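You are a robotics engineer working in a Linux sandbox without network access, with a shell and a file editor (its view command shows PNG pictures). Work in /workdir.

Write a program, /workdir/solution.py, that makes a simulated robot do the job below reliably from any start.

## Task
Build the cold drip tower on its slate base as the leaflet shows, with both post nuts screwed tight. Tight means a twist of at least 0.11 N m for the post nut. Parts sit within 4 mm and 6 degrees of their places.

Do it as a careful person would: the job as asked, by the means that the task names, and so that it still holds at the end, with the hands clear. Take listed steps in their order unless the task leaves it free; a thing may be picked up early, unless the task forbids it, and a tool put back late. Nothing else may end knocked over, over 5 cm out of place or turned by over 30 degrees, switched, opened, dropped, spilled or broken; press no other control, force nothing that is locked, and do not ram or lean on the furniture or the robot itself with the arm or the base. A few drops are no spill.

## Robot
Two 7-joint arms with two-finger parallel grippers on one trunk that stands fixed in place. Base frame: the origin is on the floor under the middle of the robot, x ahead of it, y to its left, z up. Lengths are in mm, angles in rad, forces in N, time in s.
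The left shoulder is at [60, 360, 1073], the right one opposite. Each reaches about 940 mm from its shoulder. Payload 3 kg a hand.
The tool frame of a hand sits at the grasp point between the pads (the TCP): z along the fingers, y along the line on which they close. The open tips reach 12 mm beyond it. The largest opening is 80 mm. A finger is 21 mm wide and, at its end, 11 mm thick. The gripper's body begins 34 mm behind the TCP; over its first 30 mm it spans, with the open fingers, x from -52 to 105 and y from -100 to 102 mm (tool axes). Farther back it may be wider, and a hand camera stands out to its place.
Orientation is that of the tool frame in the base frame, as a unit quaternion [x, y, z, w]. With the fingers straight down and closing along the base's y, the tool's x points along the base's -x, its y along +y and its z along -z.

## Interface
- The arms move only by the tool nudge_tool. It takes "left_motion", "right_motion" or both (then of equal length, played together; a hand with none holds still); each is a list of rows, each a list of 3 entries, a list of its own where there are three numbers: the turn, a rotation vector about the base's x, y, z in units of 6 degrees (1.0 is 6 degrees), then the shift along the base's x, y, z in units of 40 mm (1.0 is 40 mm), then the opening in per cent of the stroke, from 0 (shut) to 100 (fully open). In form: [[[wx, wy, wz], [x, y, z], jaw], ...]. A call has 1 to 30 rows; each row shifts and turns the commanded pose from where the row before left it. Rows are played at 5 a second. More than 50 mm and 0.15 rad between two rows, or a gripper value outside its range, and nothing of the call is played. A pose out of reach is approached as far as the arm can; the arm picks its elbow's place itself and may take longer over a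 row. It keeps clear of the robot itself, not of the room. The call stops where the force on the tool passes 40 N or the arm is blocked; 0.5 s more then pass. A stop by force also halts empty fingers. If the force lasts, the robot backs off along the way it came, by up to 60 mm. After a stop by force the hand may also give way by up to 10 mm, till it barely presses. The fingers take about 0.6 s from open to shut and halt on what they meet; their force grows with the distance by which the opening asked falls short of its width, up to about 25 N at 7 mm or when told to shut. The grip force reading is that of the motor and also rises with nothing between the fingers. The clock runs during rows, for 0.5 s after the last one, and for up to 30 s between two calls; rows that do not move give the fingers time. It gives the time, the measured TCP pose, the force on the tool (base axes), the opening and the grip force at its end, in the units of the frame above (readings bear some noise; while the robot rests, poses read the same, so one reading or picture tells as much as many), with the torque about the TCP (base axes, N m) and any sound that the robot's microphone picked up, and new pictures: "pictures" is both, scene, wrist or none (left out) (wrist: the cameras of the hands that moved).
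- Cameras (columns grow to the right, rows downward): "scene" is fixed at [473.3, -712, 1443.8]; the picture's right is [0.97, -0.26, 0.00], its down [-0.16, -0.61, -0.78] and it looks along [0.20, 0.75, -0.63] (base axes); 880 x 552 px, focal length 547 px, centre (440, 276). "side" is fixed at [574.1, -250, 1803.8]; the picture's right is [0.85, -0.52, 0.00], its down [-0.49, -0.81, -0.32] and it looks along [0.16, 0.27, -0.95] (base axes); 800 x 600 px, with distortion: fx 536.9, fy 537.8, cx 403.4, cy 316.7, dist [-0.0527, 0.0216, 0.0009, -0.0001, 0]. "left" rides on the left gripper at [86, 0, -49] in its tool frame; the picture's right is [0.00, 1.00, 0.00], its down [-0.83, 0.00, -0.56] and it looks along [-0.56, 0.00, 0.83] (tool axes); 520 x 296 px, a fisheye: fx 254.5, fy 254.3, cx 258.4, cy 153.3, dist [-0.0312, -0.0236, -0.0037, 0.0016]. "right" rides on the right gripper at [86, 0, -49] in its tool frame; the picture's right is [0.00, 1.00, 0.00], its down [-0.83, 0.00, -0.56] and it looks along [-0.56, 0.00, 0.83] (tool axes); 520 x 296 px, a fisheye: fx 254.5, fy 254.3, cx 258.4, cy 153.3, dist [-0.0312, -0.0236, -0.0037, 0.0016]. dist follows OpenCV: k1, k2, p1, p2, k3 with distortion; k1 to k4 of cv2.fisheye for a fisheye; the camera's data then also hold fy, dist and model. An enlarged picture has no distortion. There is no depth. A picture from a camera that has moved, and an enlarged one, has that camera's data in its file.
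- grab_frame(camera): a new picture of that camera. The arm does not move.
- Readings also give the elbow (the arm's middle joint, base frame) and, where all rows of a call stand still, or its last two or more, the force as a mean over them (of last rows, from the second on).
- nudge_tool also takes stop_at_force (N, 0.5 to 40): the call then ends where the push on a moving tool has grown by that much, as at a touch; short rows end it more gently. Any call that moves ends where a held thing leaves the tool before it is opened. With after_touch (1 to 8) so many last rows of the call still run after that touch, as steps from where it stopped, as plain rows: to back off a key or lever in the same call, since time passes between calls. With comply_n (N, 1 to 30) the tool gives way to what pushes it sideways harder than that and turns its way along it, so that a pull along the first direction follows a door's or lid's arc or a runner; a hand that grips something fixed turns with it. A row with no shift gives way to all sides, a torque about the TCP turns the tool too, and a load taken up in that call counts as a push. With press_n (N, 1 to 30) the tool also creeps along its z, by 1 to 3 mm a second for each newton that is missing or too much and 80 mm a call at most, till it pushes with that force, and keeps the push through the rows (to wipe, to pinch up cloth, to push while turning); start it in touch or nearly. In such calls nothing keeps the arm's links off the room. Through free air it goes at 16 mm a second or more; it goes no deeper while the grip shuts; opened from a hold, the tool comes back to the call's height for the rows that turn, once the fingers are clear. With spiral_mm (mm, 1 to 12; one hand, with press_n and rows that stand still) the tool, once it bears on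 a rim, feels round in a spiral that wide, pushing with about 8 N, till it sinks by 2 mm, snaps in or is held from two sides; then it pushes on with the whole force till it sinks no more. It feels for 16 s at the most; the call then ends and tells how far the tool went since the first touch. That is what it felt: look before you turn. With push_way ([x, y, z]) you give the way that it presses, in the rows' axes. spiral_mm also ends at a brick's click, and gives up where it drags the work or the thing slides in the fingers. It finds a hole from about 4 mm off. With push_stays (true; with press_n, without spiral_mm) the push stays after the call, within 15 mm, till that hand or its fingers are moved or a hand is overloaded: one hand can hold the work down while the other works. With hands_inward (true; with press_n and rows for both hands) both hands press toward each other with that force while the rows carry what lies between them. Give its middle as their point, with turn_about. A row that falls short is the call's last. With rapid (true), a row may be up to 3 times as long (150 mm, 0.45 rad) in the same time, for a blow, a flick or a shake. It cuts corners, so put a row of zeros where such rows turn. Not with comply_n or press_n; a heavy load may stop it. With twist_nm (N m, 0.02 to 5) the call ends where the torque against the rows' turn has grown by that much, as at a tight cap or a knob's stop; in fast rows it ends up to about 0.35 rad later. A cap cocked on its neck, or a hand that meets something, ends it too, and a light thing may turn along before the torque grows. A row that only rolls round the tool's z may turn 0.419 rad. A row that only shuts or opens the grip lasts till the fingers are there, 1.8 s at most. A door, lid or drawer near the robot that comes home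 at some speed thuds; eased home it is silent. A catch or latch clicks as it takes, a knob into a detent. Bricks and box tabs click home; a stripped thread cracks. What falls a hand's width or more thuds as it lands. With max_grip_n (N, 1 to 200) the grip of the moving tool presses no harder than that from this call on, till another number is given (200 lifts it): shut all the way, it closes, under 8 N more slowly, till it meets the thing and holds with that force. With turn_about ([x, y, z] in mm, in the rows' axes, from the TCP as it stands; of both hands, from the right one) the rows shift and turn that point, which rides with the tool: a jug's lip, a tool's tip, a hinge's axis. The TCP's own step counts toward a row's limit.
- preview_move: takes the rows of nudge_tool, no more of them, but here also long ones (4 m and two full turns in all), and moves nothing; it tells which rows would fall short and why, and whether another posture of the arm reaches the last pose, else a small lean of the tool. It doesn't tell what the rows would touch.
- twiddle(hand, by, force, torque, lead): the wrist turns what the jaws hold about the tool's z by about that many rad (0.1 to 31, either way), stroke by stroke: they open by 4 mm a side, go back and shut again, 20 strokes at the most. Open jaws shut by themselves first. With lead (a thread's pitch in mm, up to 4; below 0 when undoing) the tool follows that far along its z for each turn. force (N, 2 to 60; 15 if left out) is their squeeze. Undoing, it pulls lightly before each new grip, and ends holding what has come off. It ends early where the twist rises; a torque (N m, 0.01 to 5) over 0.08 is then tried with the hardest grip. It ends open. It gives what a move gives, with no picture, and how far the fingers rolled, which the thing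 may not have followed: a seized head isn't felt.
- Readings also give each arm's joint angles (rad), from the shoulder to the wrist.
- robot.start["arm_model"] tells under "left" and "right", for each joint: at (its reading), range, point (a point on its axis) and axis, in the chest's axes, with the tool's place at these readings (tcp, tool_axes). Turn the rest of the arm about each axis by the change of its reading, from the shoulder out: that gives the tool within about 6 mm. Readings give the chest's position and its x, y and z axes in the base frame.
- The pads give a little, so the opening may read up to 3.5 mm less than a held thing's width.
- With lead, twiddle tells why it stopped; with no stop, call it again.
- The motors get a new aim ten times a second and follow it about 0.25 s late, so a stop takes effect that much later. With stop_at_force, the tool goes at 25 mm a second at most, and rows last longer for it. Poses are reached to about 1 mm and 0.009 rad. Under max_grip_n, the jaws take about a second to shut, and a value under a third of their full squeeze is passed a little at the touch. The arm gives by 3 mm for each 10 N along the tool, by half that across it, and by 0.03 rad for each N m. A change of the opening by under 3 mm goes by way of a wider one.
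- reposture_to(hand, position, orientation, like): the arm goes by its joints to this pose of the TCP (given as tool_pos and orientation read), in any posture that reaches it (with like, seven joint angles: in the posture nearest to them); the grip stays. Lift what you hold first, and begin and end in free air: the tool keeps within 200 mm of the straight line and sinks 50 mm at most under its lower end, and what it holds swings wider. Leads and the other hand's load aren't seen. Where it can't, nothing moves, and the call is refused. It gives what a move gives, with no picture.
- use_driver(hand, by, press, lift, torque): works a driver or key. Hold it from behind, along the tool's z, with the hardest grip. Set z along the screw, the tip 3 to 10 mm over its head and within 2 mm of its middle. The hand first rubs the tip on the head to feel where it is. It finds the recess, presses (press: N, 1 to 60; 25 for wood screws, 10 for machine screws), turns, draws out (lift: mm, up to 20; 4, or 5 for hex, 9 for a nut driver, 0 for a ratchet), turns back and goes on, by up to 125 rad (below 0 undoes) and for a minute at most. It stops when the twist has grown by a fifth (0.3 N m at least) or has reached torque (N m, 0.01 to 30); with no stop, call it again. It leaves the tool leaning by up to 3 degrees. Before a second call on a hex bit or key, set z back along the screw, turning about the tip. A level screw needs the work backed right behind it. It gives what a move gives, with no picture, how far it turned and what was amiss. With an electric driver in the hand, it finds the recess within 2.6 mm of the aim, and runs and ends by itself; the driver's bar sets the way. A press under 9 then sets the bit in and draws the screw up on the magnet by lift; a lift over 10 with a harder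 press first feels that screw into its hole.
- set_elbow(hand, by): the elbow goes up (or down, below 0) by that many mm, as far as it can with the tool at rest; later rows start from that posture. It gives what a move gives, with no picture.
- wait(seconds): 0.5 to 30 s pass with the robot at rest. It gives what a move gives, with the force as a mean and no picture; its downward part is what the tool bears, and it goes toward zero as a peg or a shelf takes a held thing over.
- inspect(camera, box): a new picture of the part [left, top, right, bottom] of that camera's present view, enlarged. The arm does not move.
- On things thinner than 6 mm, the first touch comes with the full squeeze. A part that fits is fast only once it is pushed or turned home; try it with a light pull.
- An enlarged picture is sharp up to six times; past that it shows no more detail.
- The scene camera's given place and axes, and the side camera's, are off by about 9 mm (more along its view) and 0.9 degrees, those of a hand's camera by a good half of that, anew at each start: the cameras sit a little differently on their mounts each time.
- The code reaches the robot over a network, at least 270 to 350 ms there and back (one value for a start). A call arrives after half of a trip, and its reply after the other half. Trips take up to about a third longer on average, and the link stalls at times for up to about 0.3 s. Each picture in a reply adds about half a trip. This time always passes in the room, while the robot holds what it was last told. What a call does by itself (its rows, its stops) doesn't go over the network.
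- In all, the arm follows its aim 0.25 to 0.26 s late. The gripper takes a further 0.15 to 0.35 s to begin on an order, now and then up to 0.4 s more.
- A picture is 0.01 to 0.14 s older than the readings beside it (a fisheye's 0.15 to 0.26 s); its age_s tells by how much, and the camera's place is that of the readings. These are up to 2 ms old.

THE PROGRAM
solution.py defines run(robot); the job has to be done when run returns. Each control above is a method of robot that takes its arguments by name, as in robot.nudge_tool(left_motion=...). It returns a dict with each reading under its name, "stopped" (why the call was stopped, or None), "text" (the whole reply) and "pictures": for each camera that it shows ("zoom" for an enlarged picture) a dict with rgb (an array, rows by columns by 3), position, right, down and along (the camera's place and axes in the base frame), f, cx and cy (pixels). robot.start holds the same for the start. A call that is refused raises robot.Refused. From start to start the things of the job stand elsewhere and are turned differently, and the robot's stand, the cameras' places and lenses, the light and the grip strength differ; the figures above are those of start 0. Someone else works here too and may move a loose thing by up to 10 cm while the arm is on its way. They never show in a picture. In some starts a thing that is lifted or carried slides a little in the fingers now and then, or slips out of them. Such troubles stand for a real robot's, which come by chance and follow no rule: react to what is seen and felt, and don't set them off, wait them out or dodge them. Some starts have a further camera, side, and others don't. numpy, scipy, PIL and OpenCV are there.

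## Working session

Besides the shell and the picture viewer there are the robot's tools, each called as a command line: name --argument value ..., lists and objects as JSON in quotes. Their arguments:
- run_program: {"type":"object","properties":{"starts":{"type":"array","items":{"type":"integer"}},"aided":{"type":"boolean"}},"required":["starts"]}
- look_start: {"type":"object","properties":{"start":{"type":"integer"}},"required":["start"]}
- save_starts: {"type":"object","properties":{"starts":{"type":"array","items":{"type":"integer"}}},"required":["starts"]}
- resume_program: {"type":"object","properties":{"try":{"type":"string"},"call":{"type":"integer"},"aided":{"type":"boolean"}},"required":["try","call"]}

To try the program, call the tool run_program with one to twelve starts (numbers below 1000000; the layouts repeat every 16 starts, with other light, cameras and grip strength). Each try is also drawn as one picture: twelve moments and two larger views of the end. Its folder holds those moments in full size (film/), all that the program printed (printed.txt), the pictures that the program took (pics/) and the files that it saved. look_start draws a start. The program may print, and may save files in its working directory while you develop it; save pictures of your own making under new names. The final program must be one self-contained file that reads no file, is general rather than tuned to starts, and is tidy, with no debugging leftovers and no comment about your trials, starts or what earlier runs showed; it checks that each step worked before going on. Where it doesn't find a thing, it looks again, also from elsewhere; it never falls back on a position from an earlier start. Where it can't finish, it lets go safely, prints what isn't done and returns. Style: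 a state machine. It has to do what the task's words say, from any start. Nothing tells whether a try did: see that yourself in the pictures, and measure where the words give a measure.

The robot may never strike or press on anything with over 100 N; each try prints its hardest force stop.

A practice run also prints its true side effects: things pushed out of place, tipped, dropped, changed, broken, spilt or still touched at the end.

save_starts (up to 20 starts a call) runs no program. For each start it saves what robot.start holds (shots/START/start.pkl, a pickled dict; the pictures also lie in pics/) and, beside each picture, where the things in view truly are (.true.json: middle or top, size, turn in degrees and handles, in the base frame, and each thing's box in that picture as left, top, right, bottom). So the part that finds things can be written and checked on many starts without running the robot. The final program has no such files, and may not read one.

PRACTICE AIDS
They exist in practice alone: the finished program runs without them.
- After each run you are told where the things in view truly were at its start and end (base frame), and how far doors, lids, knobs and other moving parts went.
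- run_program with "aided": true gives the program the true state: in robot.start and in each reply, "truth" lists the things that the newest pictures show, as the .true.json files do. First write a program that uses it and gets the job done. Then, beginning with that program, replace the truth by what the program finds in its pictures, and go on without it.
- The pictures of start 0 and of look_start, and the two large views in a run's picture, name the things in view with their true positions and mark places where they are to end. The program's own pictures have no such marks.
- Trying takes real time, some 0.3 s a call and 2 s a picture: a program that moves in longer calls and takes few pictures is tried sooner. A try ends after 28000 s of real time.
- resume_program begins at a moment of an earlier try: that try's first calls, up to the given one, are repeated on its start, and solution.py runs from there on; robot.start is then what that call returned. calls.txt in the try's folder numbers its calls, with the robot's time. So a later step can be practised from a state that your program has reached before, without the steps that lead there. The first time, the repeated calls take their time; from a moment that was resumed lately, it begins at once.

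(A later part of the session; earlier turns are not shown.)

```bash
cd /workdir && cat src/80_builder.py
```

```text
# -------------------------------------------------------------------------------- state machine

SETBACKS_ALLOWED = 16
SURVEYS_ALLOWED = 3
PROBES = [(0, 0), (1.2, 0), (-1.2, 0), (0, 1.2), (0, -1.2), (0, 0)]
NUT_PUSH, NUT_SNUG, NUT_TIGHT = 7.0, 0.16, 0.24
NUT_STROKES = 16


class Builder:
    """The state machine. Each state is a method that returns the next state, or None at the end."""

    def __init__(self, robot):
        self.robot, self.room = robot, Room()
        self.arms = [Arm(robot, name, self.room) for name in ("left", "right")]
        self.scout = Scout(self.arms, self.room)
        self.seated, self.tight, self.vetted = {}, set(), []
        self.job = None
        self.setbacks = self.surveys = 0

    def run(self):
        state = self.get_ready
        while state and self.setbacks < SETBACKS_ALLOWED + 6:
            try:
                state = state()
            except (Trouble, self.robot.Refused) as trouble:
                print(f"{state.__name__}: {trouble}")
                self.setbacks += 1
                state = self.recover
        undone = [step.kind for step in LEAFLET if step not in self.seated]
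        undone += ["tightening a nut" for _ in self.slack_nuts()]
        print("not done: " + ", ".join(undone) if undone else "the tower is built")

    def slack_nuts(self):
        return [step for step in self.seated if step.kind == "nut" and step not in self.tight]

    # Choosing what to do

    def get_ready(self):
        for arm in self.arms:
            arm.go(arm.rest, last=8.0)
        self.scout.find_base()
        self.scout.calibrate()
        return self.choose

    def choose(self):
        self.job = None
        todo = [step for step in LEAFLET if step not in self.seated]
        if self.setbacks >= SETBACKS_ALLOWED or not todo and not self.slack_nuts():
            return self.finish
        if not set(self.scout.missing()) - {"ring"}:
            self.surveys = 1
        elif self.surveys < SURVEYS_ALLOWED:
            return self.survey
        for step in self.slack_nuts():
            self.job = screwing(self.arms, self.seated[step], step, self.room.things)
            return self.approach if self.job else self.finish
        self.job = next_job(self.arms, self.room, self.seated, self.vetted)
        return self.approach if self.job else self.finish

    def survey(self):
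        self.surveys += 1
        self.scout.survey(again=self.surveys > 1)
        return self.choose

    # Fetching

    def sight(self, reach):
        """Finds the job's thing where it stands before the open hand; the pick follows it."""
        job, thing = self.job, self.job.thing
        view = job.arm.look_at(thing, border=reach + 5)
        swing = 0.02 if thing.shape.height > 100 else 0.003
        spread = [2, 2, 0.3, swing, swing, 0.03] if lean(thing.pose) < 4 * DEG else [2, 2, 1, 0.05, 0.05, 0.05]
        found, share = locate([view], thing, [reach, reach, 0, 0, 0, 0], spread, self.room.things)
        if share < 0.55 and credit([view], found, share) < 0.35:
            raise Trouble(f"the {thing.kind} is not where it was")
        job.pick = found.pose @ inverse(thing.pose) @ job.pick
        thing.pose = found.pose

    def approach(self):
        job, arm = self.job, self.job.arm
        self.scout.make_way(arm)
        arm.opening = opening_for(job.thing.kind)
        arm.travel(drawn_back(job.pick))
        self.sight(8)
        arm.go(drawn_back(job.pick, STAND_OFF - 10))
        if arm.feel(spot(drawn_back(job.pick, 6)) - spot(arm.aim), 6, step=4):
            raise Trouble(f"the hand met something over the {job.thing.kind}")
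        return self.screw if job.step in self.seated else self.grasp

    def clasp(self):
        """Shuts the fingers on the job's thing."""
        arm, kind = self.job.arm, self.job.thing.kind
        arm.set_jaws(0)
        if abs(arm.gap + 1.5 - HOLDS[kind][1]) > 3.5:
            raise Trouble(f"the fingers closed to {arm.gap} mm on the {kind}")

    def grasp(self):
        job, arm = self.job, self.job.arm
        self.sight(4)
        if arm.steer(job.pick, force=6):
            raise Trouble(f"the hand met something at the {job.thing.kind}")
        self.clasp()
        job.origin = job.thing.pose
        arm.hold(job.thing)
        return self.lift

    def lift(self):
        arm = self.job.arm
        if arm.feel(HOLDS[arm.held.kind][2] * UP, 15, step=5):
            raise Trouble(f"the {arm.held.kind} does not come up")
        self.gauge(arm.look_at(arm.held, border=10))
        return self.carry

    def gauge(self, view):
        """Measures how the held thing sits in the fingers; its height there is kept unless it has slid."""
        arm, thing = self.job.arm, self.job.thing
        side = arm.tool[:3, 1]
        axes = np.column_stack([np.cross(side, unit(across(UP, side))), side, unit(across(UP, side))])

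        def fit(start, search, slide, step=1.0):
            spread = [2, 1, slide, 0.008, 0.02, 0.01]
            return locate([view], start, search, spread, self.room.without(thing), spot(arm.tool), axes, step)

        found, share = fit(thing, [3, 1, 5, 0, 0.05, 0], 3)
        if share < 0.55:
            found, share = max((found, share), fit(thing, [10, 0, 20, 0, 0.5, 0], 3, 2.0), key=lambda pair: pair[1])
        if share < 0.35:
            raise Trouble(f"the {thing.kind} is not to be seen in the fingers")
        sunk = (found.middle - thing.middle) @ axes[:, 2]
        if abs(sunk) < 1.2:
            found = fit(Thing(thing.kind, shifted(found.pose, -sunk * axes[:, 2])), [2, 0, 0, 0, 0, 0], 0)[0]
        thing.pose = found.pose
        arm.hold(thing)

    def carry(self):
        job, arm = self.job, self.job.arm
        poses, costs = stance_costs(arm, Thing(job.thing.kind, job.target), inverse(arm.grip)[None],
                                    self.room.without(job.thing), HOVER + job.entry)
        if not np.isfinite(costs.min()):
            raise Trouble(f"the {job.thing.kind} can't be set down as it is held")
        pose = poses[0, costs.argmin()]
        job.target = pose @ arm.grip
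        arm.travel(shifted(pose, (HOVER + job.entry) * UP))
        return self.align

    # Seating

    def size_up(self):
        """Measures the held thing and its seat in one picture."""
        job, arm = self.job, self.job.arm
        mouth = box_around(spot(job.target, job.entry), [job.thing.shape.radius + 12] * 2 + [15])
        view = arm.look(np.vstack([mouth, apply(arm.held.pose, arm.held.shape.hull(8))]))
        self.gauge(view)
        if job.step:
            supports = [self.seated[LEAFLET[k]] for k in job.step.supports]
            for support in supports:
                found, share = locate([view], support, [1, 1, 0, 0, 0, 0], [1, 1, 0, 0, 0, 0], self.room.things)
                if share > 0.55:
                    support.pose = shifted(support.pose, 0.7 * (spot(found.pose) - spot(support.pose)))
            job.target = seat(self.room.base, job.step, supports, job.target)

    def hover(self, gap, aside=(0, 0)):
        """Holds the thing upright, with its foot that far over the mouth of its seat."""
        job, arm = self.job, self.job.arm
        pose = shifted(job.target, [*aside, job.entry + gap]) @ inverse(arm.grip)
        if norm(turn_vector(pose[:3, :3] @ arm.tool[:3, :3].T)) > 6 * DEG:
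            raise Trouble(f"the {job.thing.kind} has turned in the fingers")
        arm.steer(pose, force=5)

    def align(self):
        for gap in (12, 3):
            self.size_up()
            self.hover(gap)
        return self.insert

    def shortfall(self):
        return self.job.thing.middle[2] - Thing(self.job.thing.kind, self.job.target).middle[2]

    def lower(self, force):
        """Lowers the held thing until it meets that force; a nut is not pushed onto its thread."""
        beyond = 0 if self.job.step and self.job.step.kind == "nut" else 4
        self.job.arm.feel(-max(self.shortfall() + beyond, 0.5) * UP, force, step=1.5)

    def insert(self):
        job, arm = self.job, self.job.arm
        for aside in PROBES:
            self.lower(3.5)
            if self.shortfall() > 2:
                self.size_up()
            if 2 < self.shortfall() < job.entry - 2.5:
                self.hover(self.shortfall() - job.entry)
                self.lower(11)
            if self.shortfall() < max(2, job.entry - 2.5):
                return self.release
            arm.feel(3 * UP, 10)
            self.hover(2.5, aside)
        raise Trouble(f"the {job.thing.kind} does not enter its seat")

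    def regrip(self):
        """Lets go of the nut, winds the wrist back and takes the nut anew."""
        job, arm = self.job, self.job.arm
        job.tries += 1
        if job.tries > NUT_STROKES:
            raise Trouble("the nut does not come tight")
        arm.opening = HOLDS["nut"][1] + 11
        arm.steer(frame(spot(job.pick), turn_between(arm.tool[:3, 2], -UP) @ arm.tool[:3, :3]), force=20)
        arm.roll(-2 * np.pi, 0.4)
        self.clasp()

    def screw(self):
        """Gives the nut one stroke; the push keeps its post from turning along."""
        self.regrip()
        stopped = self.job.arm.roll(2 * np.pi, 0.3, press_n=NUT_PUSH, twist_nm=NUT_SNUG)
        return self.tighten if stopped else self.screw

    def tighten(self):
        self.regrip()
        if "torque" not in (self.job.arm.roll(1.1, 0.04, press_n=NUT_PUSH, twist_nm=NUT_TIGHT) or ""):
            return self.screw
        self.tight.add(self.job.step)
        return self.release

    def release(self):
        job, arm = self.job, self.job.arm
        arm.held, job.thing.pose = None, job.target
        arm.set_jaws(opening_for(job.thing.kind))
        arm.go(drawn_back(arm.aim))
        return self.verify

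    # Checking

    def verify(self):
        job, thing = self.job, self.job.thing
        view = job.arm.look_at(thing, border=10)
        found, share = locate([view], thing, [3, 3, 7, 0, 0, 0], [2, 2, 2, 0.02, 0.02, 0.02], self.room.things)
        if share < 0.35 or not matches(found, job.target):
            raise Trouble(f"the {thing.kind} is not seen in its place")
        thing.pose = locate([view], thing, [3, 3, 0, 0, 0, 0], [2, 2, 0, 0, 0, 0.01], self.room.things)[0].pose
        return self.note

    def note(self):
        """Notes whether the job's thing, where it was last seen, is in its place on the tower."""
        step, thing = self.job.step, self.job.thing
        if step:
            self.seated.pop(step, None)
            if matches(thing, nominal(self.room.base, step)):
                self.seated[step] = thing
            if step.kind == "nut" and matches(thing, screwed_down(self.room.base, step)):
                self.seated[step] = thing
            else:
                self.tight.discard(step)
        return self.choose

    def finish(self):
        self.job = None
        self.scout.make_way(None)
        return None

    # Setbacks

    def recover(self):
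        """Draws back from where it went wrong, and goes on with the thing if it is still in the fingers."""
        job = self.job
        if not job:
            for arm in self.arms:
                arm.feel(20 * UP, 15, step=5)
            return self.choose if self.room.base or self.setbacks >= SETBACKS_ALLOWED else self.get_ready
        arm = job.arm
        if not arm.held:
            arm.shunned.append(job.pick)
            arm.set_jaws(max(arm.gap, opening_for(job.thing.kind)))
            arm.feel(spot(drawn_back(arm.aim, 40)) - spot(arm.aim), 15, step=5)
            return self.recheck
        job.tries += 1
        if job.tries > 4 or self.setbacks > SETBACKS_ALLOWED + 1:
            return self.let_go
        arm.shunned.append(job.target @ inverse(arm.grip))
        if norm((spot(job.thing.pose) - spot(job.target))[:2]) < 20:
            arm.feel(max(HOVER + job.entry - self.shortfall(), 1) * UP, 15, step=4)
        if job.tries > 2 or self.setbacks >= SETBACKS_ALLOWED:
            job.step, job.target = None, job.origin
        return self.lift if norm(spot(job.thing.pose) - spot(job.origin)) < 20 else self.carry

    def let_go(self):
        """Sets the held thing down on whatever is under it."""
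        arm = self.job.arm
        arm.feel((self.room.floor - MAT_THICKNESS - spot(arm.tool)[2]) * UP, 4, step=4)
        self.job.target = self.job.thing.pose
        return self.release

    def recheck(self):
        """Looks from two sides whether the job's thing is about where it should be."""
        thing, share, _ = self.scout.examine(self.job.thing)
        if share < 0.5:
            return self.seek
        self.job.thing.pose = thing.pose
        return self.note

    def seek(self):
        job, self.job = self.job, None
        self.room.things.remove(job.thing)
        self.seated.pop(job.step, None)
        self.tight.discard(job.step)
        self.scout.look_round(job.thing.middle, 150)
        return self.choose


def run(robot):
    Builder(robot).run()
```

```bash
cd /workdir && cat src/10_head.py src/20_shapes.py src/30_parts.py
```

```text
"""Builds the cold drip tower of the leaflet with two arms and their hand cameras.

The parts are found by fitting their outlines to enlarged pictures of the hand cameras. Each is
then fetched along a path that is checked against a model of the room, measured once more in the
fingers, lowered into its seat by feel, and checked by its height and by a picture.
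Lengths are in mm, angles in rad, forces in N; poses are 4 x 4 matrices in the base frame.
"""
import contextlib
import itertools
from dataclasses import dataclass
from functools import cached_property

import cv2
import numpy as np
from scipy.optimize import least_squares
from scipy.sparse.csgraph import dijkstra
from scipy.spatial.transform import Rotation

# ------------------------------------------------------------------------------------- geometry

UP = np.array([0.0, 0.0, 1.0])
DOWNWARD = np.diag([-1.0, 1.0, -1.0])
DEG = np.pi / 180


def norm(v):
    return np.linalg.norm(v, axis=-1)


def unit(v):
    return v / (norm(v)[..., None] + 1e-12)


def dot(a, b):
    return np.sum(a * b, axis=-1)


def across(v, axis):
    """The part of v that is square to a unit axis."""
    return v - dot(v, axis)[..., None] * axis


def wrap(angle):
    return (angle + np.pi) % (2 * np.pi) - np.pi


def turn(vector):
    vector = np.asarray(vector, float)
    return Rotation.from_rotvec(vector.reshape(-1, 3)).as_matrix().reshape(vector.shape + (3,))


def turn_vector(rotation):
    return Rotation.from_matrix(rotation).as_rotvec()


def turn_between(a, b):
    """The least rotation that takes the unit vector a to b."""
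    axis = np.cross(a, b)
    return turn(unit(axis) * np.arctan2(norm(axis), dot(a, b))[..., None])


def frame(position=(0, 0, 0), rotation=np.eye(3)):
    position, rotation = np.asarray(position, float), np.asarray(rotation, float)
    pose = np.zeros(np.broadcast_shapes(position.shape[:-1], rotation.shape[:-2]) + (4, 4))
    pose[..., :3, :3], pose[..., :3, 3], pose[..., 3, 3] = rotation, position, 1
    return pose


def inverse(pose):
    return np.linalg.inv(pose)


def apply(pose, points):
    """Points (n, 3) under one pose, or under each of many."""
    return points @ np.swapaxes(pose[..., :3, :3], -1, -2) + pose[..., None, :3, 3]


def spot(pose, height=0.0):
    """The point at that height on the z axis of a pose."""
    return pose[..., :3, 3] + height * pose[..., :3, 2]


def shifted(pose, shift):
    return frame(spot(pose) + shift, pose[..., :3, :3])


def lean(pose):
    return np.arccos(np.clip(pose[..., 2, 2], -1, 1))


def heading(pose):
    return np.arctan2(pose[..., 1, 0], pose[..., 0, 0])


def grid(*axes):
    return np.array(list(itertools.product(*axes)), float)


def box_around(point, reach):
    return point + grid(*[[-r, r] for r in np.broadcast_to(reach, 3)])


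def steps(reach, step):
    """Evenly spaced values from -reach to reach."""
    n = int(np.ceil(reach / step))
    return np.arange(-n, n + 1) * step


# --------------------------------------------------------------------------------------- shapes

class Turned:
    """A solid of revolution about z, given by its outline as (radius, height) corners."""

    CELL = 0.25

    def __init__(self, outline, clear=False, unseen=()):
        self.outline = np.array(outline, float)
        self.radius, self.height = self.outline.max(axis=0)
        self.clear = clear
        self.rims = np.array([c for c in outline if c[0] > 0 and c not in unseen], float)
        sides = [(a, b) for a, b in zip(outline, outline[1:])
                 if b[1] - a[1] > 2 * abs(b[0] - a[0]) and min(a[0], b[0]) > 0]
        self.sides = np.array(sides, float).reshape(-1, 2, 2)
        size = (int(self.height / self.CELL) + 3, int(self.radius / self.CELL) + 3)
        self.solid = np.zeros(size, np.uint8)
        corners = np.round((self.outline / self.CELL + [-0.5, 0.5]) * 16).astype(np.int32)
        cv2.fillPoly(self.solid, [corners], 1, shift=4)
        axis_side = cv2.copyMakeBorder(self.solid, 0, 0, 2, 0, cv2.BORDER_REPLICATE)
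        self.solid = cv2.erode(axis_side, np.ones((3, 3)))[:, 2:].astype(bool)
        self.solid[[0, -1]] = self.solid[:, -1] = False
        self.drums = self._drums()

    def _drums(self):
        """A stack of cylinders (radius, bottom, top) that holds the solid."""
        drums = []
        for a, b in zip(self.outline, self.outline[1:]):
            radius = max(a[0], b[0])
            if b[1] <= a[1]:
                continue
            if drums and abs(drums[-1][0] - radius) < 1 and drums[-1][2] == a[1]:
                drums[-1] = (max(radius, drums[-1][0]), drums[-1][1], b[1])
            else:
                drums.append((radius, a[1], b[1]))
        return drums

    def holds(self, points):
        radius = np.hypot(points[..., 0], points[..., 1]) / self.CELL
        row = np.clip(points[..., 2] / self.CELL + 1, 0, self.solid.shape[0] - 1)
        return self.solid[row.astype(int), np.minimum(radius, self.solid.shape[1] - 1).astype(int)]

    def distance(self, points):
        radius, least = np.hypot(points[..., 0], points[..., 1]), np.inf
        for r, bottom, top in self.drums:
            out, over = radius - r, np.abs(points[..., 2] - (bottom + top) / 2) - (top - bottom) / 2
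            gap = np.hypot(np.maximum(out, 0), np.maximum(over, 0))
            least = np.minimum(least, gap + np.minimum(np.maximum(out, over), 0))
        return least

    def edges(self, eye, spacing):
        """Points and directions of the rims, and of the sides as they stand out against an eye."""
        lines = [circle(0, 0, z, r, spacing) for r, z in self.rims]
        away = np.hypot(eye[0], eye[1])
        for (r0, z0), (r1, z1) in self.sides:
            if away > 1.2 * max(r0, r1):
                for sign in (-1, 1):
                    angle = np.arctan2(eye[1], eye[0]) + sign * np.arccos(r0 / away)
                    way = np.array([np.cos(angle), np.sin(angle), 0])
                    lines.append(segment(way * r0 + UP * z0, way * r1 + UP * z1, spacing))
        return tuple(np.concatenate(part) for part in zip(*lines))

    @cached_property
    def marks(self):
        """A few points, spread through the solid, at which to judge its colour."""
        heights, radii = np.nonzero(self.solid)
        bulk = np.cumsum(radii + 1.0)
        chosen = np.searchsorted(bulk, (np.arange(14) + 0.5) / 14 * bulk[-1])
        angle, radii = 2.4 * np.arange(14), 0.9 * radii[chosen]
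        return self.CELL * np.column_stack([radii * np.cos(angle), radii * np.sin(angle), heights[chosen]])

    def hull(self, border):
        """Points that enclose the solid with a border."""
        return np.vstack([circle(0, 0, z, self.radius + border, 10)[0] for z in (-border, self.height + border)])

    def depth(self, up):
        """How far the solid reaches below its middle when up, in its own frame, points upward."""
        return np.max(self.outline[:, 0] * np.hypot(up[0], up[1]) - (self.outline[:, 1] - self.height / 2) * up[2])

    def leans(self):
        """The angles from upright at which the solid can rest on a table."""
        hull = cv2.convexHull(np.vstack([self.outline, self.outline * [-1, 1]]).astype(np.float32))[:, 0]
        sides = np.roll(hull, -1, axis=0) - hull
        return np.unique(np.abs(np.arctan2(sides[:, 1], sides[:, 0]))[norm(sides) > 9.5].round(2))

    @cached_property
    def balls(self):
        """Spheres (x, y, z, radius) that stand for the solid while it is carried."""
        balls = []
        for r, bottom, top in self.drums:
            size = min(r, 8.0) if r > 14 else r
            inset = min(0.7 * size, (top - bottom) / 2)
            count = 1 if size == r else 12
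            for z in np.linspace(bottom + inset, top - inset, int((top - bottom) / 12) + 1):
                for angle in np.arange(count) * 2 * np.pi / count:
                    balls.append([(r - size) * np.cos(angle), (r - size) * np.sin(angle), z, size])
        return np.array(balls)


class Slab:
    """A block, long along x, with round holes (x, radius) and raised rims (radius, height)."""

    clear = False

    def __init__(self, length, width, height, holes, rims=()):
        self.half = np.array([length, width, height]) / 2
        self.height, self.radius = height, np.hypot(length, width) / 2
        self.holes, self.rims = holes, rims
        x, y, z = self.half
        self.balls = grid(np.linspace(5 - x, x - 5, 15), [5 - y, 0, y - 5], [z], [z + 1])
        self.marks = grid(np.linspace(8 - x, x - 8, 6), [8 - y, y - 8], [height])

    def distance(self, points):
        out = np.abs(points - UP * self.half[2]) - self.half
        return norm(np.maximum(out, 0)) + np.minimum(out.max(axis=-1), 0)

    def holds(self, points):
        inside = self.distance(points) < -0.25
        for x, r in self.holes:
            inside &= np.hypot(points[..., 0] - x, points[..., 1]) > r + 0.25
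        return inside

    def edges(self, eye, spacing):
        corners = self.half * [[1, 1, 2], [1, -1, 2], [-1, -1, 2], [-1, 1, 2]]
        lines = [segment(a * level, b * level, 2 * spacing)
                 for a, b in zip(corners, np.roll(corners, 1, axis=0))
                 for level in ([1, 1, 1], [1, 1, 0])[:1 if self.rims else 2]]
        lines += [circle(x, 0, self.height, r, spacing / 2) for x, r in self.holes]
        lines += [circle(0, 0, z, r, spacing) for r, z in self.rims]
        return tuple(np.concatenate(part) for part in zip(*lines))

    def hull(self, border):
        return box_around(UP * self.half[2], self.half + border)

    def depth(self, up):
        return self.half @ np.abs(up)

    def leans(self):
        return [0.0]


def circle(x, y, z, radius, spacing):
    count = max(8, int(2 * np.pi * radius / spacing))
    angle = np.arange(count) * 2 * np.pi / count
    way = np.stack([np.cos(angle), np.sin(angle), 0 * angle], axis=1)
    return np.array([x, y, z]) + radius * way, np.cross(UP, way)


def segment(a, b, spacing):
    count = max(1, int(norm(b - a) / spacing))
    share = (np.arange(count)[:, None] + 0.5) / count
    return a + share * (b - a), np.tile(unit(b - a), (count, 1))


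def in_the_way(shape, points, eye):
    """Whether the shape, in its own frame, lies between each of the points and the eye."""
    way = unit(eye - points)
    middle = UP * shape.height / 2
    reach = np.hypot(shape.radius, shape.height / 2)
    nearest = dot(middle - points, way)
    half = np.sqrt(np.maximum(reach ** 2 - dot(points - middle, points - middle) + nearest ** 2, 0))
    start, end = np.maximum(nearest - half, 0.4), np.minimum(nearest + half, norm(eye - points))
    some = end > start
    share = np.linspace(0, 1, 44) ** 1.7
    along = start[some, None] + share * (end - start)[some, None]
    hidden = np.zeros(len(points), bool)
    hidden[some] = shape.holds(points[some, None] + along[..., None] * way[some, None]).any(axis=1)
    return hidden


# ---------------------------------------------------------------------------------------- parts

POST_X = 74.0
SHAPES = {
    "base": Slab(200, 110, 30, [(-POST_X, 4.5), (POST_X, 4.5)], [(33.5, 36.2), (31.3, 36.2)]),
    "shelf": Slab(184, 56, 10, [(-POST_X, 4.5), (POST_X, 4.5), (0, 19)]),
    "dark post": Turned([(0, 0), (1.9, 0), (3.8, 3), (3.8, 24), (10.9, 24), (10.9, 142), (3.8, 142),
                         (3.8, 163), (1.9, 166), (0, 166)], unseen=[(3.8, 3), (3.8, 163)]),
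    "pale post": Turned([(0, 0), (10.9, 0), (10.9, 118), (3.85, 118), (3.85, 140.5), (3, 142), (0, 142)],
                        unseen=[(3.85, 140.5)]),
    "carafe": Turned([(0, 0), (29, 0), (29, 78), (26.5, 78), (26.5, 5), (0, 5)], clear=True),
    "funnel": Turned([(5, 0), (23.7, 0), (25.7, 2), (25.7, 7), (29, 7), (29, 17), (24, 17), (5, 2)]),
    "glass": Turned([(0, 0), (6, 0), (18, 10), (18, 20), (25, 20), (25, 70), (22.5, 70), (22.5, 24),
                     (0, 24)], clear=True, unseen=[(6, 0), (18, 10), (18, 20)]),
    "basket": Turned([(0, 0), (19.7, 0), (21.7, 2), (21.7, 38), (26, 38), (26, 48), (19, 48), (19, 20),
                      (0, 20)], unseen=[(19, 20), (19.7, 0), (21.7, 38)]),
    "spreader": Turned([(0, 0), (16.5, 0), (18, 2), (18, 6.8), (26.1, 6.8), (26.1, 9.8), (7, 9.8), (7, 21.9),
                        (0, 21.9)], unseen=[(18, 2)]),
    "nut": Turned([(0, 0), (10.3, 0), (10.3, 5.7), (13.7, 5.7), (13.7, 15.7), (11.05, 19.7), (0, 19.7)]),
    "tank": Turned([(0, 0), (6, 0), (18, 10), (18, 20), (29, 20), (29, 90), (26.5, 90), (26.5, 24),
                    (0, 24)], clear=True, unseen=[(6, 0), (18, 10), (18, 20)]),
    "lid": Turned([(3.5, 0), (24.2, 0), (25.7, 2), (25.7, 7), (29.1, 7), (29.1, 18), (7, 18), (3.5, 14)]),
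    "needle": Turned([(0, 0), (0.8, 0), (2.6, 6), (2.6, 88), (8.8, 88), (8.8, 102), (0, 102)],
                     unseen=[(0.8, 0), (2.6, 6)]),
    "shelf rest": Slab(170, 50, 10, []),
    "ring": Turned([(18.7, 0), (24.8, 0), (24.8, 20.3), (18.7, 20.3)], unseen=[(18.7, 0)]),
    "post stand": Turned([(4.5, 0), (13.5, 0), (13.5, 22), (4.5, 22)]),
    "peg": Turned([(0, 0), (4, 0), (4, 14), (0, 14)]),
    "needle stand": Turned([(3.7, 0), (11.4, 0), (11.4, 40), (3.7, 40)]),
    "needle in its stand": Turned([(0, 0), (11.4, 0), (11.4, 40), (2.6, 40), (2.6, 88), (8.8, 88),
                                   (8.8, 102), (0, 102)]),
}
STANDS = {"dark post": "post stand", "pale post": "peg", "needle": "needle stand", "shelf": "shelf rest",
          "glass": "ring", "tank": "ring"}
RAISED = {"shelf": 10.0}

# Lightness, redness and blueness against the mat, and how much the lightness may vary.
TINTS = {
    "dark post": (-1.3, 0.37, -0.3, 0.35), "pale post": (-0.35, 0.1, -0.23, 0.3),
    "shelf": (-1.0, 0.34, -0.26, 0.3), "carafe": (-0.75, 0.28, -0.3, 0.4),
    "funnel": (-0.1, 0.0, 0.0, 0.2), "basket": (-0.7, 0.0, 0.0, 0.5),
    "spreader": (-0.7, 0.48, -0.44, 0.7), "nut": (-1.3, 0.0, 0.05, 0.4),
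    "tank": (-0.7, -0.33, 0.31, 0.45), "lid": (-1.05, 0.3, -0.21, 0.3),
    "needle": (-0.65, 0.22, -0.68, 0.55), "needle in its stand": (-0.55, 0.2, -0.38, 0.5),
    "ring": (-0.55, 0.2, -0.3, 0.4),
}


@dataclass(eq=False)
class Thing:
    kind: str
    pose: np.ndarray

    @property
    def shape(self):
        return SHAPES[self.kind]

    @property
    def middle(self):
        return spot(self.pose, self.shape.height / 2)

    def distance(self, points):
        return self.shape.distance((points - spot(self.pose)) @ self.pose[:3, :3])

    def hides(self, points, eye):
        local = apply(inverse(self.pose), np.vstack([points, eye]))
        return in_the_way(self.shape, local[:-1], local[-1])
```

```bash
cd /workdir && cat src/60_arm.py src/65_scout.py
```

```text
# ----------------------------------------------------------------------------------------- arms

FULL_OPENING = 80.0
CAMERA_PLACE = (86.0, 0.0, -49.4)
SAG_PER_NEWTON = 0.55


class Trouble(Exception):
    """Something did not go as meant."""


class Arm:
    """One arm with its hand, its camera and what it holds."""

    def __init__(self, robot, name, room):
        self.robot, self.name, self.room = robot, name, room
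        start = robot.start
        self.limb = Limb(np.add(start["chest position"], start["arm_model"][name]["point"][0]))
        self.held = self.grip = self.width = None
        self.shunned = []
        self.misreading, self.lag = np.zeros(3), np.zeros(3)
        self.read(start)
        self.aim, self.opening = self.tool, FULL_OPENING
        self.lens = start["pictures"][name]
        self.eye = frame(CAMERA_PLACE, (inverse(self.tool) @ camera_pose(self.lens))[:3, :3])
        self.mount = np.eye(4)
        self.rest = tool_poses(np.array([575, 520 * self.limb.side, 1090, 0, 0, 0]))

    def read(self, reply):
        rotation = Rotation.from_quat(reply[self.name + "_orientation"]).as_matrix()
        self.reading = np.array(reply[self.name + "_tool_pos"])
        self.tool = frame(self.reading - self.misreading, rotation)
        self.joints = reply[self.name + "_joint angles"]
        self.gap = reply[self.name + "_finger_gap"]
        if self.held:
            self.held.pose = self.tool @ self.grip

    def hold(self, thing):
        """Notes that a thing, at its present pose, is in the fingers."""
        self.held, self.grip, self.width = thing, inverse(self.tool) @ thing.pose, self.gap

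    @property
    def load(self):
        if self.held:
            balls = self.held.shape.balls
            return np.column_stack([apply(self.grip, balls[:, :3]), balls[:, 3]])
        return None

    def clearance(self, poses, without=()):
        things = self.room.without(self.held, *without)
        return self.room.clearance(self.limb, poses, max(self.gap, self.opening), things, self.load)

    def play(self, poses, **options):
        """Moves the hand through poses, one to a row; returns why it was stopped, or None."""
        for first in range(0, len(poses), 30):
            rows = []
            for pose in poses[first:first + 30]:
                spin = turn_vector(pose[:3, :3] @ self.aim[:3, :3].T) / (6 * DEG)
                shift = (spot(pose) - spot(self.aim)) / 40
                rows.append([spin.tolist(), shift.tolist(), 100 * self.opening / FULL_OPENING])
                self.aim = pose
            reply = self.robot.nudge_tool(**{self.name + "_motion": rows}, **options)
            self.read(reply)
            miss, pressed = spot(self.tool) - spot(self.aim), options.get("press_n", 0)
            cut_short = reply["stopped"] or norm(miss) > 12
            if cut_short or pressed:
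                sag = 0 if cut_short else SAG_PER_NEWTON * pressed
                self.aim = shifted(self.tool, sag * self.tool[:3, 2] - self.lag)
            else:
                self.lag += 0.5 * (np.clip(miss, -3, 3) - self.lag)
                self.aim = shifted(self.aim, miss - np.clip(miss, -3, 3))
            if self.held and self.gap < self.width - 5:
                self.held = None
                raise Trouble(f"the {self.name} hand has lost what it held")
            if cut_short:
                return reply["stopped"] or "it fell short"
        return None

    def glide(self, states, last=3.0):
        """Moves from the present aim through states, slowing at each; the last row is that long."""
        rows = []
        for k, (a, b) in enumerate(zip(states, states[1:])):
            length = max(norm(b[:3] - a[:3]), 270 * norm(b[3:] - a[3:]))
            ending = last if k == len(states) - 2 else 5.0
            count = int(np.ceil(max(1, length * np.pi / 2 / 38, np.pi / 2 * np.sqrt(length / ending))))
            rows += [a + (b - a) * (1 - np.cos(np.pi * (n + 1) / count)) / 2 for n in range(count)]
        stopped = self.play(tool_poses(np.array(rows)))
        if stopped:
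            raise Trouble(f"the {self.name} arm was held up: {stopped}")

    def go(self, pose, last=3.0):
        """Moves straight to a pose."""
        self.glide(self.limb.state(np.array([self.aim, pose])), last)

    def route(self, pose):
        start, goal = self.limb.state(np.array([self.aim, pose]))
        gap = max(self.gap, self.opening)
        return self.room.route(self.limb, start, goal, gap, self.room.without(self.held), self.load)

    def follow(self, pose, last):
        states = self.route(pose)
        if states is None:
            raise Trouble(f"the {self.name} arm finds no clear way")
        self.glide(states, last)

    def travel(self, pose, last=3.0):
        """Moves to a pose round whatever is in the way; an arm that twists on the way is set right first."""
        try:
            self.follow(pose, last)
        except Trouble:
            if abs(self.joints[2]) < 1.3:
                raise
        if abs(self.joints[2]) >= 1.3:
            self.retire()
            self.follow(pose, last)

    def retire(self):
        """Goes to rest, and takes up the plain posture there."""
        if norm(spot(self.aim) - spot(self.rest)) > 30:
            self.follow(self.rest, last=8.0)
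        if abs(self.joints[2]) > 0.4:
            out = spot(self.rest) - self.limb.shoulder
            swing = -self.limb.side * np.arctan2(out[1], out[0])
            with contextlib.suppress(self.robot.Refused):
                self.read(self.robot.reposture_to(
                    hand=self.name, position=spot(self.rest).tolist(), like=[swing, 0, 0, 2.05, 0, 1.1, swing],
                    orientation=Rotation.from_matrix(self.rest[:3, :3]).as_quat().tolist()))
                self.aim = self.rest

    def feel(self, shift, force, step=2.0):
        """Moves by a shift in short rows until the hand meets that force; tells whether it did."""
        count = int(np.ceil(norm(shift) / step))
        poses = shifted(self.aim, np.outer(np.arange(1, count + 1) / count, shift))
        return bool(self.play(poses, stop_at_force=force))

    def steer(self, pose, force):
        """Brings the hand itself, and not just its aim, to a pose nearby; tells whether it met that force."""
        shift = spot(pose) - self.lag - spot(self.aim)
        spin = turn_vector(pose[:3, :3] @ self.tool[:3, :3].T)
        count = int(np.ceil(max(norm(shift) / 2.5, norm(spin) / 0.02))) + 1
        share = np.sin(np.arange(1, count + 1) / count * np.pi / 2)[:, None]
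        poses = frame(spot(self.aim) + share * shift, turn(share * spin) @ self.aim[:3, :3])
        return bool(self.play(poses, stop_at_force=force))

    def roll(self, angle, step, **options):
        """Rolls the hand about its own z, as far as the wrist goes; returns why it was stopped, or None."""
        wound = -self.limb.side * (self.joints[6] - Limb.ROLL_MIDDLE)
        angle = np.clip(wound + angle, 0.25 - Limb.ROLL_RANGE, Limb.ROLL_RANGE - 0.25) - wound
        angles = np.linspace(0, angle, int(abs(angle) / step) + 2)[1:]
        return self.play(self.aim @ frame(rotation=turn(np.outer(angles, UP))), **options)

    def set_jaws(self, opening):
        self.opening = min(opening, FULL_OPENING)
        self.play(np.array([self.aim]))

    def look(self, points):
        """An enlarged picture that takes in some points."""
        local = apply(inverse(self.tool @ self.eye @ self.mount), points)
        slant = np.minimum(np.arctan2(norm(local[:, :2]), local[:, 2]), 1.2)
        spread = slant * np.polyval([*self.lens["dist"][::-1], 1], slant ** 2)
        pixels = unit(local[:, :2]) * spread[:, None] * self.lens["f"] + [self.lens["cx"], self.lens["cy"]]
        size = np.array(self.lens["rgb"].shape[1::-1])
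        low, high = np.clip(pixels.min(axis=0), 0, size - 40), np.clip(pixels.max(axis=0), 40, size)
        return self.look_at_box([*low, *np.maximum(high, low + 40)])

    def look_at_box(self, box):
        """An enlarged picture of a box of pixels; it is taken anew while the hand still settles."""
        for _ in range(4):
            picture = self.robot.inspect(camera=self.name, box=[int(edge) for edge in box])["pictures"]["zoom"]
            before, self.tool = self.tool, camera_pose(picture) @ inverse(self.eye)
            drift = inverse(before) @ self.tool
            if norm(spot(drift)) < 1.6 and norm(turn_vector(drift[:3, :3])) < 0.23 * DEG:
                break
        self.misreading += 0.4 * (self.reading - spot(self.tool) - self.misreading)
        if self.held:
            self.held.pose = self.tool @ self.grip
        return View(picture, self.mount, self.tool, self.gap)

    def look_at(self, *things, border=6.0):
        """An enlarged picture of some things."""
        return self.look(np.vstack([apply(thing.pose, thing.shape.hull(border)) for thing in things]))

    def viewpoints(self, point, distance, yaws, tilts):
        """Tool poses from which the camera has a point in the part of its view clear of the fingers."""
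        poses = tool_poses(grid([0], [0], [0], yaws, [0], tilts))
        sight = apply(self.eye, distance * np.array([[0, -np.sin(9 * DEG), np.cos(9 * DEG)]]))
        return shifted(poses, point - apply(poses, sight)[:, 0])


# ------------------------------------------------------------------------------------- scouting

STOCK = {"shelf": 2, "pale post": 2, "dark post": 2, "tank": 1, "spreader": 1, "carafe": 1, "lid": 1,
         "needle": 1, "basket": 1, "funnel": 1, "nut": 2, "ring": 2, "glass": 1}
SURE, LIKELY, DOUBTFUL = 0.62, 0.48, 0.25
LOOKING_HEIGHT = 195.0


class Scout:
    """Finds the things of the room with the hand cameras."""

    def __init__(self, arms, room):
        self.arms, self.room = arms, room

    def make_way(self, arm):
        """Sends every other arm to rest."""
        for other in self.arms:
            if other is not arm:
                other.retire()

    def watch(self, points, distance=320.0, unlike=(), subject=None):
        """A picture of some points from a clear place, by preference from another side than some views."""
        point, choices = points.mean(axis=0), []
        for arm in (arm for arm in self.arms if not arm.held):
            poses = arm.viewpoints(point, distance, np.arange(-180, 180, 15) * DEG, np.arange(-15, 61, 15) * DEG)
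            clear, leeway = arm.clearance(poses)
            poses = poses[(clear > 25) & (leeway > 8) & (spot(poses)[:, 2] > self.room.floor + LOOKING_HEIGHT)]
            if not len(poses):
                continue
            eyes, states = spot(poses @ arm.eye), arm.limb.state(poses)
            costs = norm((states - arm.limb.state(arm.aim)) * STATE_SCALE) / 600 + 0.5 * np.abs(states[:, 5])
            costs += np.clip(-arm.limb.side * (point[1] - self.room.middle[1]) / 80, 0, 3)
            for view in unlike:
                costs += 5 * np.maximum(0.65 - norm(unit(eyes - point) - unit(spot(view.camera) - point)), 0)
            for other in self.room.without(subject):
                costs += sum(other.hides(eyes, corner) for corner in (points + 2 * point)[::len(points) // 6] / 3) / 4
            choices += [(cost, arm, pose) for cost, pose in zip(costs, poses)]
        for _, arm, pose in sorted(choices, key=lambda choice: choice[0])[:6]:
            if arm.route(pose) is not None:
                self.make_way(arm)
                arm.travel(pose)
                return arm.look(points)
        raise Trouble("there is no place to look from")

    def watch_twice(self, points, distance=320.0, subject=None):
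        first = self.watch(points, distance, subject=subject)
        return [first, self.watch(points, distance, [first], subject)]

    def find_base(self):
        """Looks along the table until a picture shows the base."""
        places = grid(np.arange(540, 820, 5), np.arange(-400, 400, 5))
        for y in (0, -130, 130, -260, 260):
            view = self.watch(box_around(np.array([680.0, y, TABLE_HEIGHT]), [130, 200, 0]), 380)
            poses = resting("base", attitudes("base", True)[0], places, TABLE_HEIGHT)
            scores = sightings([view], "base", poses, 6)
            if scores.max() > 0.72:
                self.room.base = Thing("base", poses[scores.argmax()])
                self.room.things = [self.room.base]
                return
        raise Trouble("the base is not to be seen")

    def calibrate(self):
        """Learns how each hand's camera sits, and the base's exact pose, from all round the base."""
        base = self.room.base
        top = spot(base.pose, base.shape.height)
        views = []
        for arm in self.arms:
            self.make_way(arm)
            for yaw, tilt, distance, aside in ((0, 0, 330, 170), (0, 0, 330, -110), (-65, 0, 240, 0), (0, -18, 260, 0),
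                                               (0, 0, 330, 0), (80, 0, 240, 0), (165, 10, 240, 0), (165, 34, 260, 0)):
                pose = arm.viewpoints(top + [0, arm.limb.side * aside, 0], distance,
                                      [-arm.limb.side * yaw * DEG], [tilt * DEG])
                if arm.clearance(pose)[0] > 20:
                    arm.travel(pose[0])
                    views.append(arm.look(box_around(top, [60, 110, 0])))
        if calibrate(views, base) < 0.8:
            self.room.base, self.room.things = None, []
            for arm in self.arms:
                arm.mount[:] = np.eye(4)
            raise Trouble("the pictures of the base do not agree")

    def missing(self):
        kinds = [thing.kind for thing in self.room.things]
        return [kind for kind, count in STOCK.items() for _ in range(count - kinds.count(kind))]

    def examine(self, guess):
        """A thing as two close pictures show it, the share of its outline in them, and its credit."""
        views = self.watch_twice(apply(guess.pose, guess.shape.hull(14)), 270, guess)
        swing = 4 / max(guess.shape.radius, guess.shape.height / 1.5)
        thing, share = locate(views, guess, [6, 6, 6, swing, swing, 0], [2, 2, 2, 0.1, 0.1, 0.1],
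                              self.room.things, step=2.0)
        return thing, share, credit(views, thing, share)

    def take_stock(self, views, places, again=False):
        """Adds to the room those missing things that the views show over some places."""
        for upright in (True, False):
            for kind in dict.fromkeys(self.missing()):
                if not upright and (kind == "ring" or kind not in TINTS and len(places) > 8000):
                    continue
                count = self.missing().count(kind) + (2 if kind in TINTS else 5)
                doubted = []
                for guess, worth in search(views, kind, self.room, places, self.room.things, upright, count):
                    if worth > DOUBTFUL and kind in self.missing() and not overlaps(guess, self.room.things + doubted):
                        thing = guess
                        if not upright or worth < SURE and kind != "ring":
                            thing, _, worth = self.examine(guess)
                        if worth > (LIKELY if kind != "ring" else 0.3):
                            self.room.add(thing, with_stand=not again)
                        else:
                            doubted.append(guess)

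    def survey(self, again=False):
        """Looks over the whole mat."""
        views = []
        for y in (330, 200, 65, -330, -200, -65):
            for x in (-105, 105):
                patch = box_around(np.append(self.room.middle + [x, y], self.room.floor + 40), [135, 140, 40])
                views.append(self.watch(patch, 330, views[-2:-1] if again else ()))
        self.take_stock(views, self.room.places(4), again)

    def look_round(self, point, reach):
        """Looks for the missing things near a point."""
        patch = box_around(np.append(point[:2], self.room.floor + 40), [reach + 30, reach + 30, 40])
        places = self.room.places(4)
        self.take_stock(self.watch_twice(patch, 340), places[norm(places - point[:2]) < reach], again=True)
```

resume_program --try "015_start9" --call 342 --aided true

```text
start 9: the program ran to its end; ended at 1475 s after 204 calls; force stops 0; side effects: tower nut is still touched; picture: runs/019_start9/film.png
truly, at the start (base frame, mm): dark post middle [825.0, 285.0, 831.0], turned -90.0 degrees; pale post middle [745.0, 285.0, 819.0], turned -90.0 degrees; tower shelf middle [825.0, 85.0, 763.0], turned -90.0 degrees; dark post middle [825.0, -365.0, 831.0], turned -90.0 degrees; pale post middle [745.0, -365.0, 819.0], turned -90.0 degrees; tower shelf middle [825.0, -165.0, 763.0], turned -90.0 degrees; amber carafe middle [572.0, 315.0, 787.0], turned -13.0 degrees; carafe funnel middle [683.0, 289.0, 756.0], turned 12.0 degrees; brew glass middle [710.0, 125.0, 783.0], turned -90.0 degrees; coffee basket middle [559.0, -8.0, 772.0], turned 111.0 degrees; copper spreader middle [661.0, -403.0, 759.0], turned -64.0 degrees; blue water tank middle [710.0, -205.0, 793.0], turned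 -90.0 degrees; tank lid middle [565.0, -360.0, 757.0], turned -131.0 degrees; drip needle middle [605.0, -281.0, 799.0], turned -90.0 degrees; post nut middle [815.0, 243.0, 758.0], turned 107.0 degrees; post nut middle [857.0, -285.0, 758.0], turned -90.0 degrees
truly, at the end (base frame, mm): dark post middle [667.0, 37.0, 837.0], turned 150.0 degrees; pale post middle [776.0, -63.0, 764.0], turned -56.0 degrees; tower shelf middle [800.0, -43.0, 838.0], turned -122.0 degrees; dark post middle [663.0, -111.0, 837.0], turned -59.0 degrees; pale post middle [764.0, -105.0, 879.0], turned -59.0 degrees; tower shelf middle [665.0, -36.0, 903.0], turned -92.0 degrees; amber carafe middle [664.0, -37.0, 817.0], turned -14.0 degrees; carafe funnel middle [664.0, -37.0, 857.0], turned 120.0 degrees; brew glass middle [706.0, -54.0, 924.0], turned 113.0 degrees; coffee basket middle [746.0, -53.0, 913.0], turned -52.0 degrees; copper spreader middle [736.0, 18.0, 764.0], turned 13.0 degrees; blue water tank middle [710.0, -205.0, 793.0], turned -90.0 degrees; tank lid middle [565.0, -360.0, 757.0], turned -131.0 degrees; drip needle middle [605.0, -281.0, 799.0], turned -90.0 degrees; post nut middle [826.0, -9.0, 769.0], turned 137.0 degrees; post nut middle [574.0, 509.0, 1084.0], turned -19.0 degrees
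approach: the nut is not where it was
verify: the nut is not seen in its place
seek: there is no place to look from
verify: the nut is not seen in its place
seek: there is no place to look from
not done: nut, nut, tank, lid, needle
```

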